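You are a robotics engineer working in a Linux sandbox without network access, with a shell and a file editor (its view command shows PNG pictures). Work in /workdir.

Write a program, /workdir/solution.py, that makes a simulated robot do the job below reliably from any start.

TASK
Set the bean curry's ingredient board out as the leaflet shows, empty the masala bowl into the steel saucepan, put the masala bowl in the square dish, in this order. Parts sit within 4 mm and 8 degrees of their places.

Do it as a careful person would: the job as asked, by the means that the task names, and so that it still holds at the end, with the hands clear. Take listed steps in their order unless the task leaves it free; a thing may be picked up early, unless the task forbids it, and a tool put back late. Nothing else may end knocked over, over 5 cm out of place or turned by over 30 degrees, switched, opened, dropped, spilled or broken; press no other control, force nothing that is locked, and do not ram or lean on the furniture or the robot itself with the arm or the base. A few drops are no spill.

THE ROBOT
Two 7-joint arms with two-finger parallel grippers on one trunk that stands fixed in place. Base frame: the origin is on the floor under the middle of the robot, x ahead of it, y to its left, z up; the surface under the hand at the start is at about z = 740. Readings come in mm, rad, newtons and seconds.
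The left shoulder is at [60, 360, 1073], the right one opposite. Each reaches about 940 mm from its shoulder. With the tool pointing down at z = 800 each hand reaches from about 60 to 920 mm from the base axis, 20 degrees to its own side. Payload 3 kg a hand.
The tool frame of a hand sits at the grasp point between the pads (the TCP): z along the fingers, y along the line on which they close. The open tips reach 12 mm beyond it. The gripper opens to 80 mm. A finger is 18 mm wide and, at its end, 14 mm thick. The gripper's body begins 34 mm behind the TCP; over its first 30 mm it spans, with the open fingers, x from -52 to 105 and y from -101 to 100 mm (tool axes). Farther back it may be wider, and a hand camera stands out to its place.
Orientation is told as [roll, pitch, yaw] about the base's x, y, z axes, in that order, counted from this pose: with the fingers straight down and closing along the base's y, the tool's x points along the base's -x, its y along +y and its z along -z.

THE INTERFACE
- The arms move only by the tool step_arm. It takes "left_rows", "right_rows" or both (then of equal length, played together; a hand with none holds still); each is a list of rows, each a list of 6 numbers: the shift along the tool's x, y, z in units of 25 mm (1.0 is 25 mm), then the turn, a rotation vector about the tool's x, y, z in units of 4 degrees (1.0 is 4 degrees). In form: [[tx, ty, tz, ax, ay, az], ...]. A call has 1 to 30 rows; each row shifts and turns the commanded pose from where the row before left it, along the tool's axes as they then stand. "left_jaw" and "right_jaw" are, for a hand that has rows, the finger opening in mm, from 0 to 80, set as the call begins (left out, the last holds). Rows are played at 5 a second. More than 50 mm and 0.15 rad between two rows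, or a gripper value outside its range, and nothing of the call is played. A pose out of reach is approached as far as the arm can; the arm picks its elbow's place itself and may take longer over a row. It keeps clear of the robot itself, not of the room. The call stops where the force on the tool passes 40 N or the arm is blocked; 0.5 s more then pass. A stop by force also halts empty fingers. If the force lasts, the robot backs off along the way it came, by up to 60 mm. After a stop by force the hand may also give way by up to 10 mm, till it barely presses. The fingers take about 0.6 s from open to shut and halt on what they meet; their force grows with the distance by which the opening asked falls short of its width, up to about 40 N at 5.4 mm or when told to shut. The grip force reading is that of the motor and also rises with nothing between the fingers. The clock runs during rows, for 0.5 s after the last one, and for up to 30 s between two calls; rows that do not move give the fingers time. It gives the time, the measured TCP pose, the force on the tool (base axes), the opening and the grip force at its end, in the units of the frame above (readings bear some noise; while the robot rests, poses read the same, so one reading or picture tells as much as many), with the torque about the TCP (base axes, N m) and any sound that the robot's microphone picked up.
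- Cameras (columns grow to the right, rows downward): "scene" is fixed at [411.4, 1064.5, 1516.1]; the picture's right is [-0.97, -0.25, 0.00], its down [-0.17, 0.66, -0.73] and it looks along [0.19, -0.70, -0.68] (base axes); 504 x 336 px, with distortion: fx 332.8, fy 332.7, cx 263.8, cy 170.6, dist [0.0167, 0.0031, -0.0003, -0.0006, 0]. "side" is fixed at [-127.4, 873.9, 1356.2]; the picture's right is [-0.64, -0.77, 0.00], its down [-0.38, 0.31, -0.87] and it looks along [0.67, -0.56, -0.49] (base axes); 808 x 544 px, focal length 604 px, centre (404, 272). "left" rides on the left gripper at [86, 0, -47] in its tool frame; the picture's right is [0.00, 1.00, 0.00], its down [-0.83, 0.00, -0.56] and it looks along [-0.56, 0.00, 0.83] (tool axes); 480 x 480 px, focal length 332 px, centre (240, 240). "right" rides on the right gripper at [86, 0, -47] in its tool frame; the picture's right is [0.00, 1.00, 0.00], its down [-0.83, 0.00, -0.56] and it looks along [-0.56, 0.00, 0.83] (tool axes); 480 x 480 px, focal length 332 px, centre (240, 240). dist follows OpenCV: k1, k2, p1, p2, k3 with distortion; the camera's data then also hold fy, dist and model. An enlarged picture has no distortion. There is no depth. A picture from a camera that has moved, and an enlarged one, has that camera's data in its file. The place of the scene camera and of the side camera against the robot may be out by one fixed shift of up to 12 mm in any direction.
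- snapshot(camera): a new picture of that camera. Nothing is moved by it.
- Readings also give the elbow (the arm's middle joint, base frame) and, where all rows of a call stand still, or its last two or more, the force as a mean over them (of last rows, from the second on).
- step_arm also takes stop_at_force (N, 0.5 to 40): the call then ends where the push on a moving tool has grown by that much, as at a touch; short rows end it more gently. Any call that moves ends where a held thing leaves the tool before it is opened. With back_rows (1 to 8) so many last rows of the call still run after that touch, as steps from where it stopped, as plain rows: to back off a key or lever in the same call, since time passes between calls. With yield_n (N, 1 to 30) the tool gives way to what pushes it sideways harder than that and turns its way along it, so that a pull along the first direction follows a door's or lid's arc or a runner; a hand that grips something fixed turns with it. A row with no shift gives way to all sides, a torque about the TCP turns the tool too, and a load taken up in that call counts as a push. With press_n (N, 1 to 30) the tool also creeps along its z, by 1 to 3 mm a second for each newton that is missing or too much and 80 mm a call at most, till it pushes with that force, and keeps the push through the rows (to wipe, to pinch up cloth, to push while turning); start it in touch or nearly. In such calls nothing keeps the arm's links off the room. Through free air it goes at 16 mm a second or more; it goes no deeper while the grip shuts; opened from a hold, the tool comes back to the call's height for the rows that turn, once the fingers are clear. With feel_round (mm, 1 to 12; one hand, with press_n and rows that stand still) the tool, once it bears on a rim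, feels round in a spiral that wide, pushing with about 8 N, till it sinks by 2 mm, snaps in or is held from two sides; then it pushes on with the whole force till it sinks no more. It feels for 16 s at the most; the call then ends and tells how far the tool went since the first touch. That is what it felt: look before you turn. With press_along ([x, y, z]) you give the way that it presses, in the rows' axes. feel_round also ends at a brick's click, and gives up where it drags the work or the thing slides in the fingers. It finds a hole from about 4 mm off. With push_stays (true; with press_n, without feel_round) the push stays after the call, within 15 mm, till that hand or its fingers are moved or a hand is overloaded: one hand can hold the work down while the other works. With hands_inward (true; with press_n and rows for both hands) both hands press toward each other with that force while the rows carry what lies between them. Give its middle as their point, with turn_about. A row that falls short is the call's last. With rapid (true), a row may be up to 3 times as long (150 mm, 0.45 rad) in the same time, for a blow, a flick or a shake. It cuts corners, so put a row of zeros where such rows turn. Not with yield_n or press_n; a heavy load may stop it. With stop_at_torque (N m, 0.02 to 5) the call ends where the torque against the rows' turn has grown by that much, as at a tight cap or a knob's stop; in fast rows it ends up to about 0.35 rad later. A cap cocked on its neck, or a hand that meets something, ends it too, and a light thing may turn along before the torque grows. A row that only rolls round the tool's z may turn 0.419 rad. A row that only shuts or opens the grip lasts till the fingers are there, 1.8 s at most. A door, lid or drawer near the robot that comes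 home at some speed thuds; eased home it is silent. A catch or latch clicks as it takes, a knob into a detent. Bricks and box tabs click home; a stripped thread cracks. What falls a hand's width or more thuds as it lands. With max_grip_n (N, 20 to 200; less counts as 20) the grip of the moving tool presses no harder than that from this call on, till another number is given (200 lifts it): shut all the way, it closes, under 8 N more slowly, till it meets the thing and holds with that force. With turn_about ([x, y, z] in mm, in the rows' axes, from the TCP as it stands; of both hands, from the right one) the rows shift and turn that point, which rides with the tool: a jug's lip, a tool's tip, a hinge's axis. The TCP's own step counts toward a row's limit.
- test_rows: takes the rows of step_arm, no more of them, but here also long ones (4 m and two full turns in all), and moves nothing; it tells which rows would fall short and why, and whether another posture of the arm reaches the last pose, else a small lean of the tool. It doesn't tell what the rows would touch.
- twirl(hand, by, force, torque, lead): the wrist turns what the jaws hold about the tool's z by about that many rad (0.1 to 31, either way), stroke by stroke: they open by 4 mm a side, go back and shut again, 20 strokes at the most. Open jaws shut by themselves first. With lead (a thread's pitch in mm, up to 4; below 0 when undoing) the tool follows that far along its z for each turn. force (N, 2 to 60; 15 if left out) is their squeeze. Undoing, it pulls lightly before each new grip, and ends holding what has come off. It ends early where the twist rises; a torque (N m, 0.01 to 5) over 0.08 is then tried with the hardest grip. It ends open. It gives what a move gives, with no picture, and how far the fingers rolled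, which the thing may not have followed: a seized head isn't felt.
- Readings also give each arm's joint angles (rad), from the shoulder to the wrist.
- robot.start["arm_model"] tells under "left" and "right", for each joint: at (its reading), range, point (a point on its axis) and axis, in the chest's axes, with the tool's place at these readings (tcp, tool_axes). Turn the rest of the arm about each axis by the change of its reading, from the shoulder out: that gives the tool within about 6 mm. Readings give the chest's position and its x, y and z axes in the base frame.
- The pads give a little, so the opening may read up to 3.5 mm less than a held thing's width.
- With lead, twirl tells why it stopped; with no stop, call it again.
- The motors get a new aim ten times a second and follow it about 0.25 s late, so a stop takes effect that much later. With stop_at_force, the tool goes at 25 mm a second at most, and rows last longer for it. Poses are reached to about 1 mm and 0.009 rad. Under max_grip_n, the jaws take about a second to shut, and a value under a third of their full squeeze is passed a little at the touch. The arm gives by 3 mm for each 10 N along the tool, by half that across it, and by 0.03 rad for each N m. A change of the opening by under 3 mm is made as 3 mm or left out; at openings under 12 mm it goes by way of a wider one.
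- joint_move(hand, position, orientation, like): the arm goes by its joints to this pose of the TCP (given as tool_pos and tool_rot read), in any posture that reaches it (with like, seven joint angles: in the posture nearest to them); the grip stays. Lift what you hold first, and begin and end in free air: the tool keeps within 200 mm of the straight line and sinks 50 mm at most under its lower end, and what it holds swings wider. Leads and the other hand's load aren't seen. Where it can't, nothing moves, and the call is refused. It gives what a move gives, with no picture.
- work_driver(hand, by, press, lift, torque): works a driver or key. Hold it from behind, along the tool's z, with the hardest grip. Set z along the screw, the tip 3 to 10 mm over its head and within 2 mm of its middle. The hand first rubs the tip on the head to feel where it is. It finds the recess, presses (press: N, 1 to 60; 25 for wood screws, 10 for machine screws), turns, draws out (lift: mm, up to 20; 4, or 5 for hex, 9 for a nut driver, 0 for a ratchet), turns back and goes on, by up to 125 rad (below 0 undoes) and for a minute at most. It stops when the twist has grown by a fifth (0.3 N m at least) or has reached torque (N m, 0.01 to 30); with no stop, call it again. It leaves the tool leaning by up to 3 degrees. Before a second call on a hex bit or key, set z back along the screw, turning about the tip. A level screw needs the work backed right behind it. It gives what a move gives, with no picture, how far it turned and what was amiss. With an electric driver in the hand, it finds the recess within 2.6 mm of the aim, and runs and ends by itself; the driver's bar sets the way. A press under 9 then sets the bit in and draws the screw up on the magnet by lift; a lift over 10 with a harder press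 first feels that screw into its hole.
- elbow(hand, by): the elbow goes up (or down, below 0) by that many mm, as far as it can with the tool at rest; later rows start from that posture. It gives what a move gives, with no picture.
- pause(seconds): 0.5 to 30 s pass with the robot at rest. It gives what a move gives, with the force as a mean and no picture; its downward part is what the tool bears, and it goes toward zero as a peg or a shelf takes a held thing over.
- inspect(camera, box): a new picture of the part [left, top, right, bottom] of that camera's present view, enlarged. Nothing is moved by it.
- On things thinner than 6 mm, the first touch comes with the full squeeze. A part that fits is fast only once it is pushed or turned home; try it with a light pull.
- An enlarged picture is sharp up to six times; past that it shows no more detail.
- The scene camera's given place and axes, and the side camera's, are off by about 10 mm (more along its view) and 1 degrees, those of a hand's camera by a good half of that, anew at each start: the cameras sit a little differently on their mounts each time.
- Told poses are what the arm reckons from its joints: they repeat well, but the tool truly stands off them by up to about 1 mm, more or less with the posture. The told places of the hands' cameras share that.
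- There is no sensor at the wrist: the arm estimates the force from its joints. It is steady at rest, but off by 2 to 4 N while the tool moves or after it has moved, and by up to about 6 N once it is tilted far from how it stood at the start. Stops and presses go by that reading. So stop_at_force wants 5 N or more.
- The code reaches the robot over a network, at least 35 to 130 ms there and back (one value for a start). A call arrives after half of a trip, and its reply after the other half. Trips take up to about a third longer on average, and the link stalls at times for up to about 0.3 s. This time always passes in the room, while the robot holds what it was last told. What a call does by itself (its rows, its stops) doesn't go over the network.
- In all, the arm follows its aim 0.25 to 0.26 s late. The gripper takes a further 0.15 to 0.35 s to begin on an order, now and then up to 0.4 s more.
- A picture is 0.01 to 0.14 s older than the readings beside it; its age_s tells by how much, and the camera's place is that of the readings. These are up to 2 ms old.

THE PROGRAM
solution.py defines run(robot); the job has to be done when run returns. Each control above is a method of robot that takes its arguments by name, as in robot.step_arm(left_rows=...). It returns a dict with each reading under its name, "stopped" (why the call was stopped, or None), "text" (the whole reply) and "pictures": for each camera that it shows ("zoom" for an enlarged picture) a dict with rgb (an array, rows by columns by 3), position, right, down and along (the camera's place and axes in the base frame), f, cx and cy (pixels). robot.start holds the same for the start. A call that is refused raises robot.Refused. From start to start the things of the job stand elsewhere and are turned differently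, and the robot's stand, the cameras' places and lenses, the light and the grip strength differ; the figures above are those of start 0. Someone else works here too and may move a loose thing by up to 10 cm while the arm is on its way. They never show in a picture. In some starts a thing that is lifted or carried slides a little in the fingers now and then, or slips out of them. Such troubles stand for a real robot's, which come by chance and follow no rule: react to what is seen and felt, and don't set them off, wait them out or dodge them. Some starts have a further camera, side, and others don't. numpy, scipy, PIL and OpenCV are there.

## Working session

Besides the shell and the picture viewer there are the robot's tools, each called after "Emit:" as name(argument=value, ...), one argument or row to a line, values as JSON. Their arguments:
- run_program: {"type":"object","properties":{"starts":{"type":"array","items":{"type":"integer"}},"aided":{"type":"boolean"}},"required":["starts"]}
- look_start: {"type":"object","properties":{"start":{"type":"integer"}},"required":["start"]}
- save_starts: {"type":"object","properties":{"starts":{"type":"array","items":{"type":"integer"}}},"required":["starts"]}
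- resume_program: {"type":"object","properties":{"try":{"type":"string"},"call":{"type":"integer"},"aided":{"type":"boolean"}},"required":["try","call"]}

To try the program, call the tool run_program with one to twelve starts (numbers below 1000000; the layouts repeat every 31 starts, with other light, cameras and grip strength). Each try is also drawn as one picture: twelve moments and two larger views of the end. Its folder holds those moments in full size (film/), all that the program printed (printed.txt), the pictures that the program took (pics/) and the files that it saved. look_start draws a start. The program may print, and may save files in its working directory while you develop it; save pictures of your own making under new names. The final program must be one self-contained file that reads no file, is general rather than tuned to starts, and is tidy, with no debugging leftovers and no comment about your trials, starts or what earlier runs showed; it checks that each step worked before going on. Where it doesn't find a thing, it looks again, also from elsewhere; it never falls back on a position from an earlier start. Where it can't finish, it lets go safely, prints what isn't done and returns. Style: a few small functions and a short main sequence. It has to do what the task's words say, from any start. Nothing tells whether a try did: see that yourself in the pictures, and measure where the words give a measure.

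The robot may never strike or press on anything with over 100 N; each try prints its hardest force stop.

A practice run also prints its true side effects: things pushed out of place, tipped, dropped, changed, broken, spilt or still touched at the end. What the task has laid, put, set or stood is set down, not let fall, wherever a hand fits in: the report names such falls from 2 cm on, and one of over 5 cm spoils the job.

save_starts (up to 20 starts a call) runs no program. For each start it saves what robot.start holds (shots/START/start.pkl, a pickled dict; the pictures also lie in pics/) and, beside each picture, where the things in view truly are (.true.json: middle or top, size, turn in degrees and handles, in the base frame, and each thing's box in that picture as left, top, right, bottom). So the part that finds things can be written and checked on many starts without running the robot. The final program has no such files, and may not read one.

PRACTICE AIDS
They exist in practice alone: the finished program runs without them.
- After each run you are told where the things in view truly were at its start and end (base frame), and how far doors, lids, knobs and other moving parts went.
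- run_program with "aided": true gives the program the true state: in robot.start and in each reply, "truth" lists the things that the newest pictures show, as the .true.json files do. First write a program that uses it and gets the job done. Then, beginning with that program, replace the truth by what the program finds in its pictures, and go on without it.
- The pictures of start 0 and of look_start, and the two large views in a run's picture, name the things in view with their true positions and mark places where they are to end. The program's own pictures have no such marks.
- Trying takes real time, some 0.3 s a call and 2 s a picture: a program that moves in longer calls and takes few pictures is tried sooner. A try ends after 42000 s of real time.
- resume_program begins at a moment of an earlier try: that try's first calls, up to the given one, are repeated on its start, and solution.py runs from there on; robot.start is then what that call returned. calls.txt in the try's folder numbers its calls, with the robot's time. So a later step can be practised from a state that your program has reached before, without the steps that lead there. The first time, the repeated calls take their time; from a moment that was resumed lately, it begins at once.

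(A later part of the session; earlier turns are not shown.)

View /workdir/v/end_g.png

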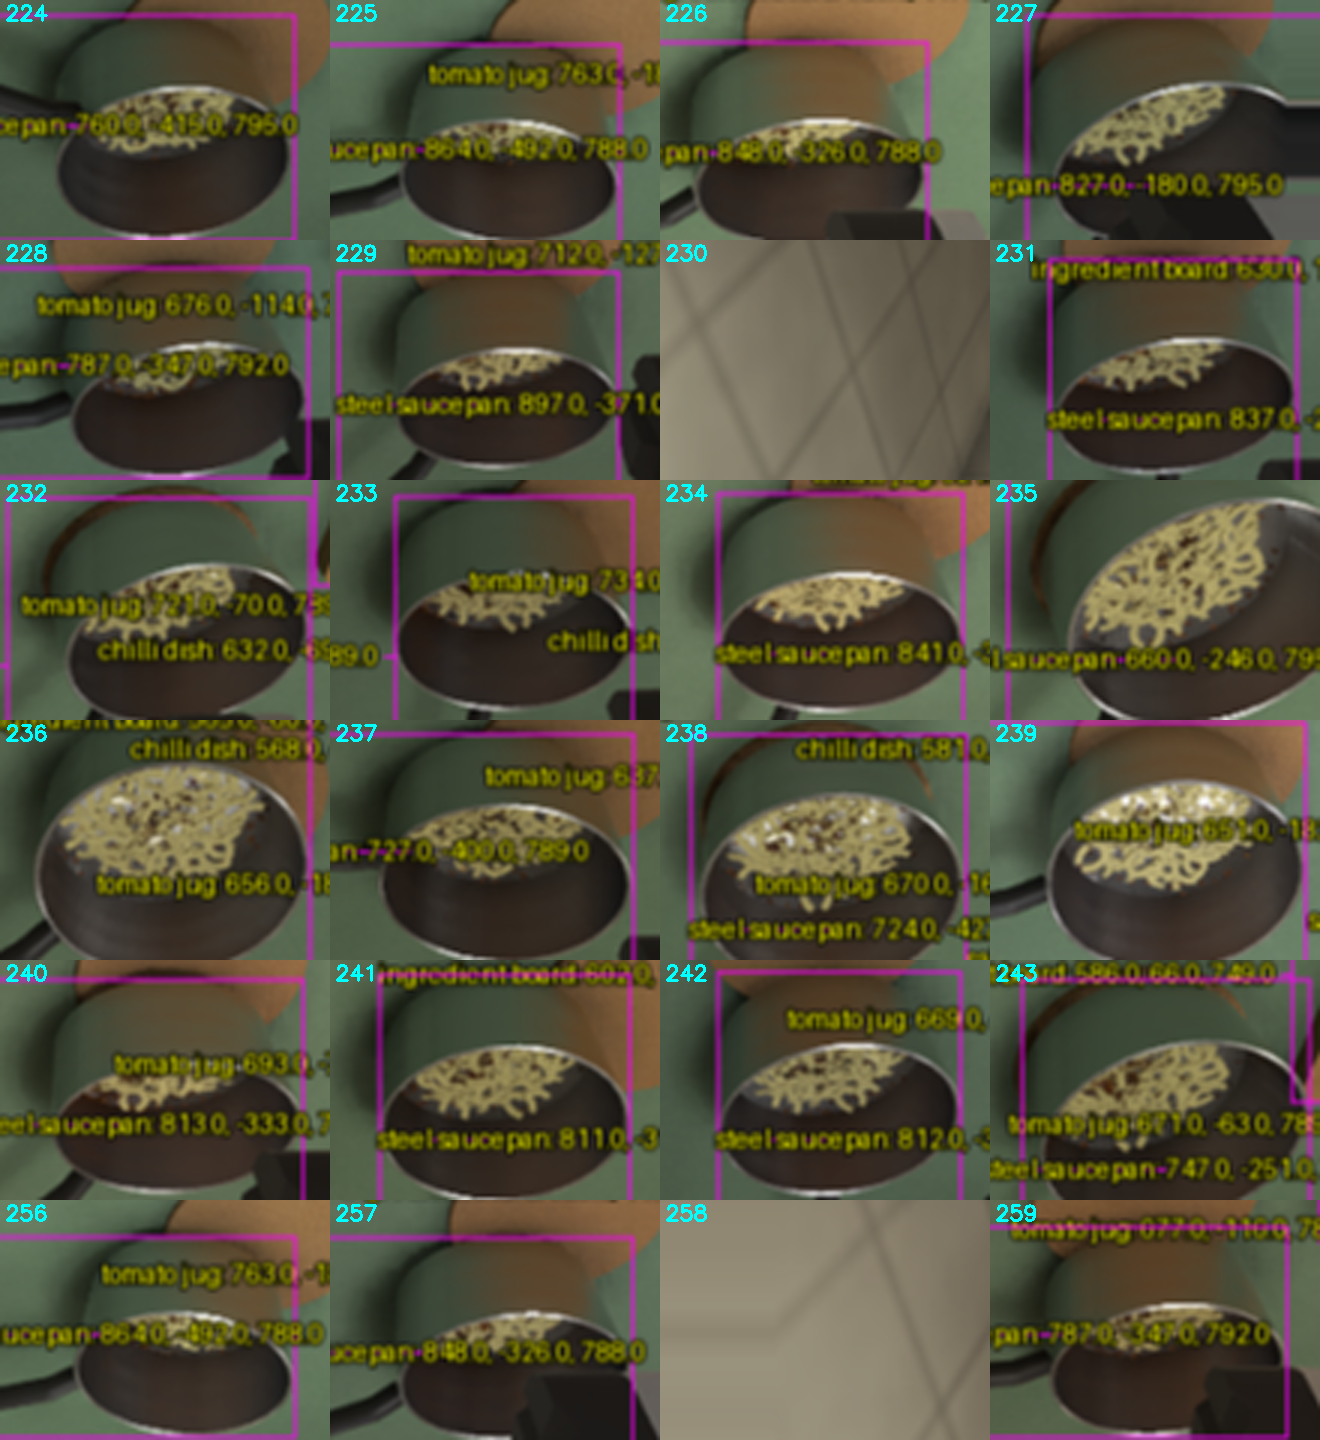

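View /workdir/v/slips.png

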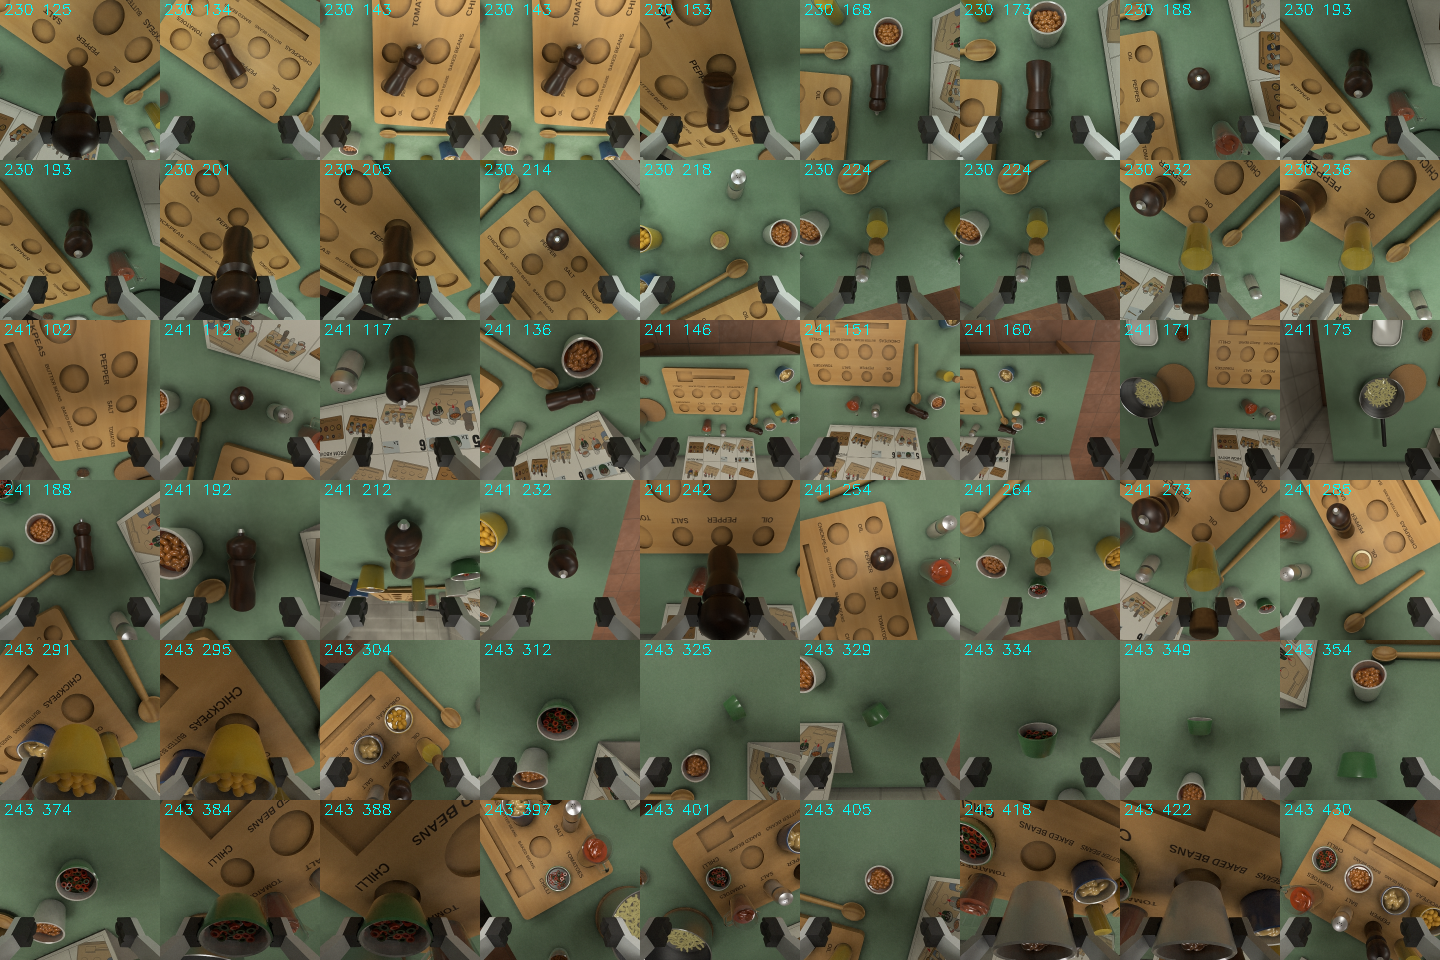

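```bash
cd /workdir && python3 - <<'E'
import cv2,numpy as np
c=[]
for d in ('051_start227','051_start230','054_start258'):
    e=cv2.imread(f'runs/{d}/film.png')[600:,760:1160][190:330,240:400]
    e=cv2.resize(e,None,fx=3,fy=3,interpolation=cv2.INTER_CUBIC); cv2.putText(e,d[-3:],(5,20),0,.7,(255,255,0),2); c.append(e)
cv2.imwrite('v/end_h.png',np.hstack(c))
E
cmp solution.py runs/054_start259/solution.py && cmp solution.py runs/051_start224/solution.py && echo "final file = file of both runs"; grep -n "^import\|^from" solution.py; grep -c "open(\|pickle\|truth" solution.py; cat runs/051_start*/printed.txt runs/054_start*/printed.txt | sed 's/see the .* at the/see X at the/' | sort | uniq -c
```

```text
final file = file of both runs
6:import copy
8:import cv2
9:import numpy as np
10:from scipy.optimize import least_squares
11:from scipy.spatial import ConvexHull
12:from scipy.spatial.transform import Rotation
0
     24 Done.
      7 Trouble: no longer see X at the same place
      1 Trouble: the board is no longer where it was
      1 Trouble: the hand did not get down round the pepper
      3 Trouble: the left arm did not get there (stopped in row 4 (left hand): the held thing left the tool; the commanded pose is now the measured one)
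```

View /workdir/v/end_h.png

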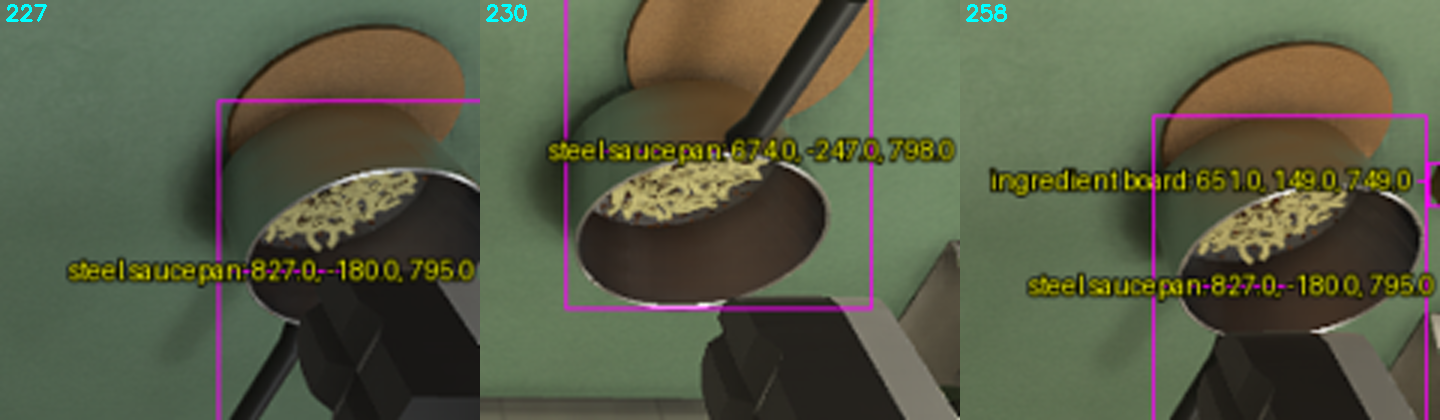

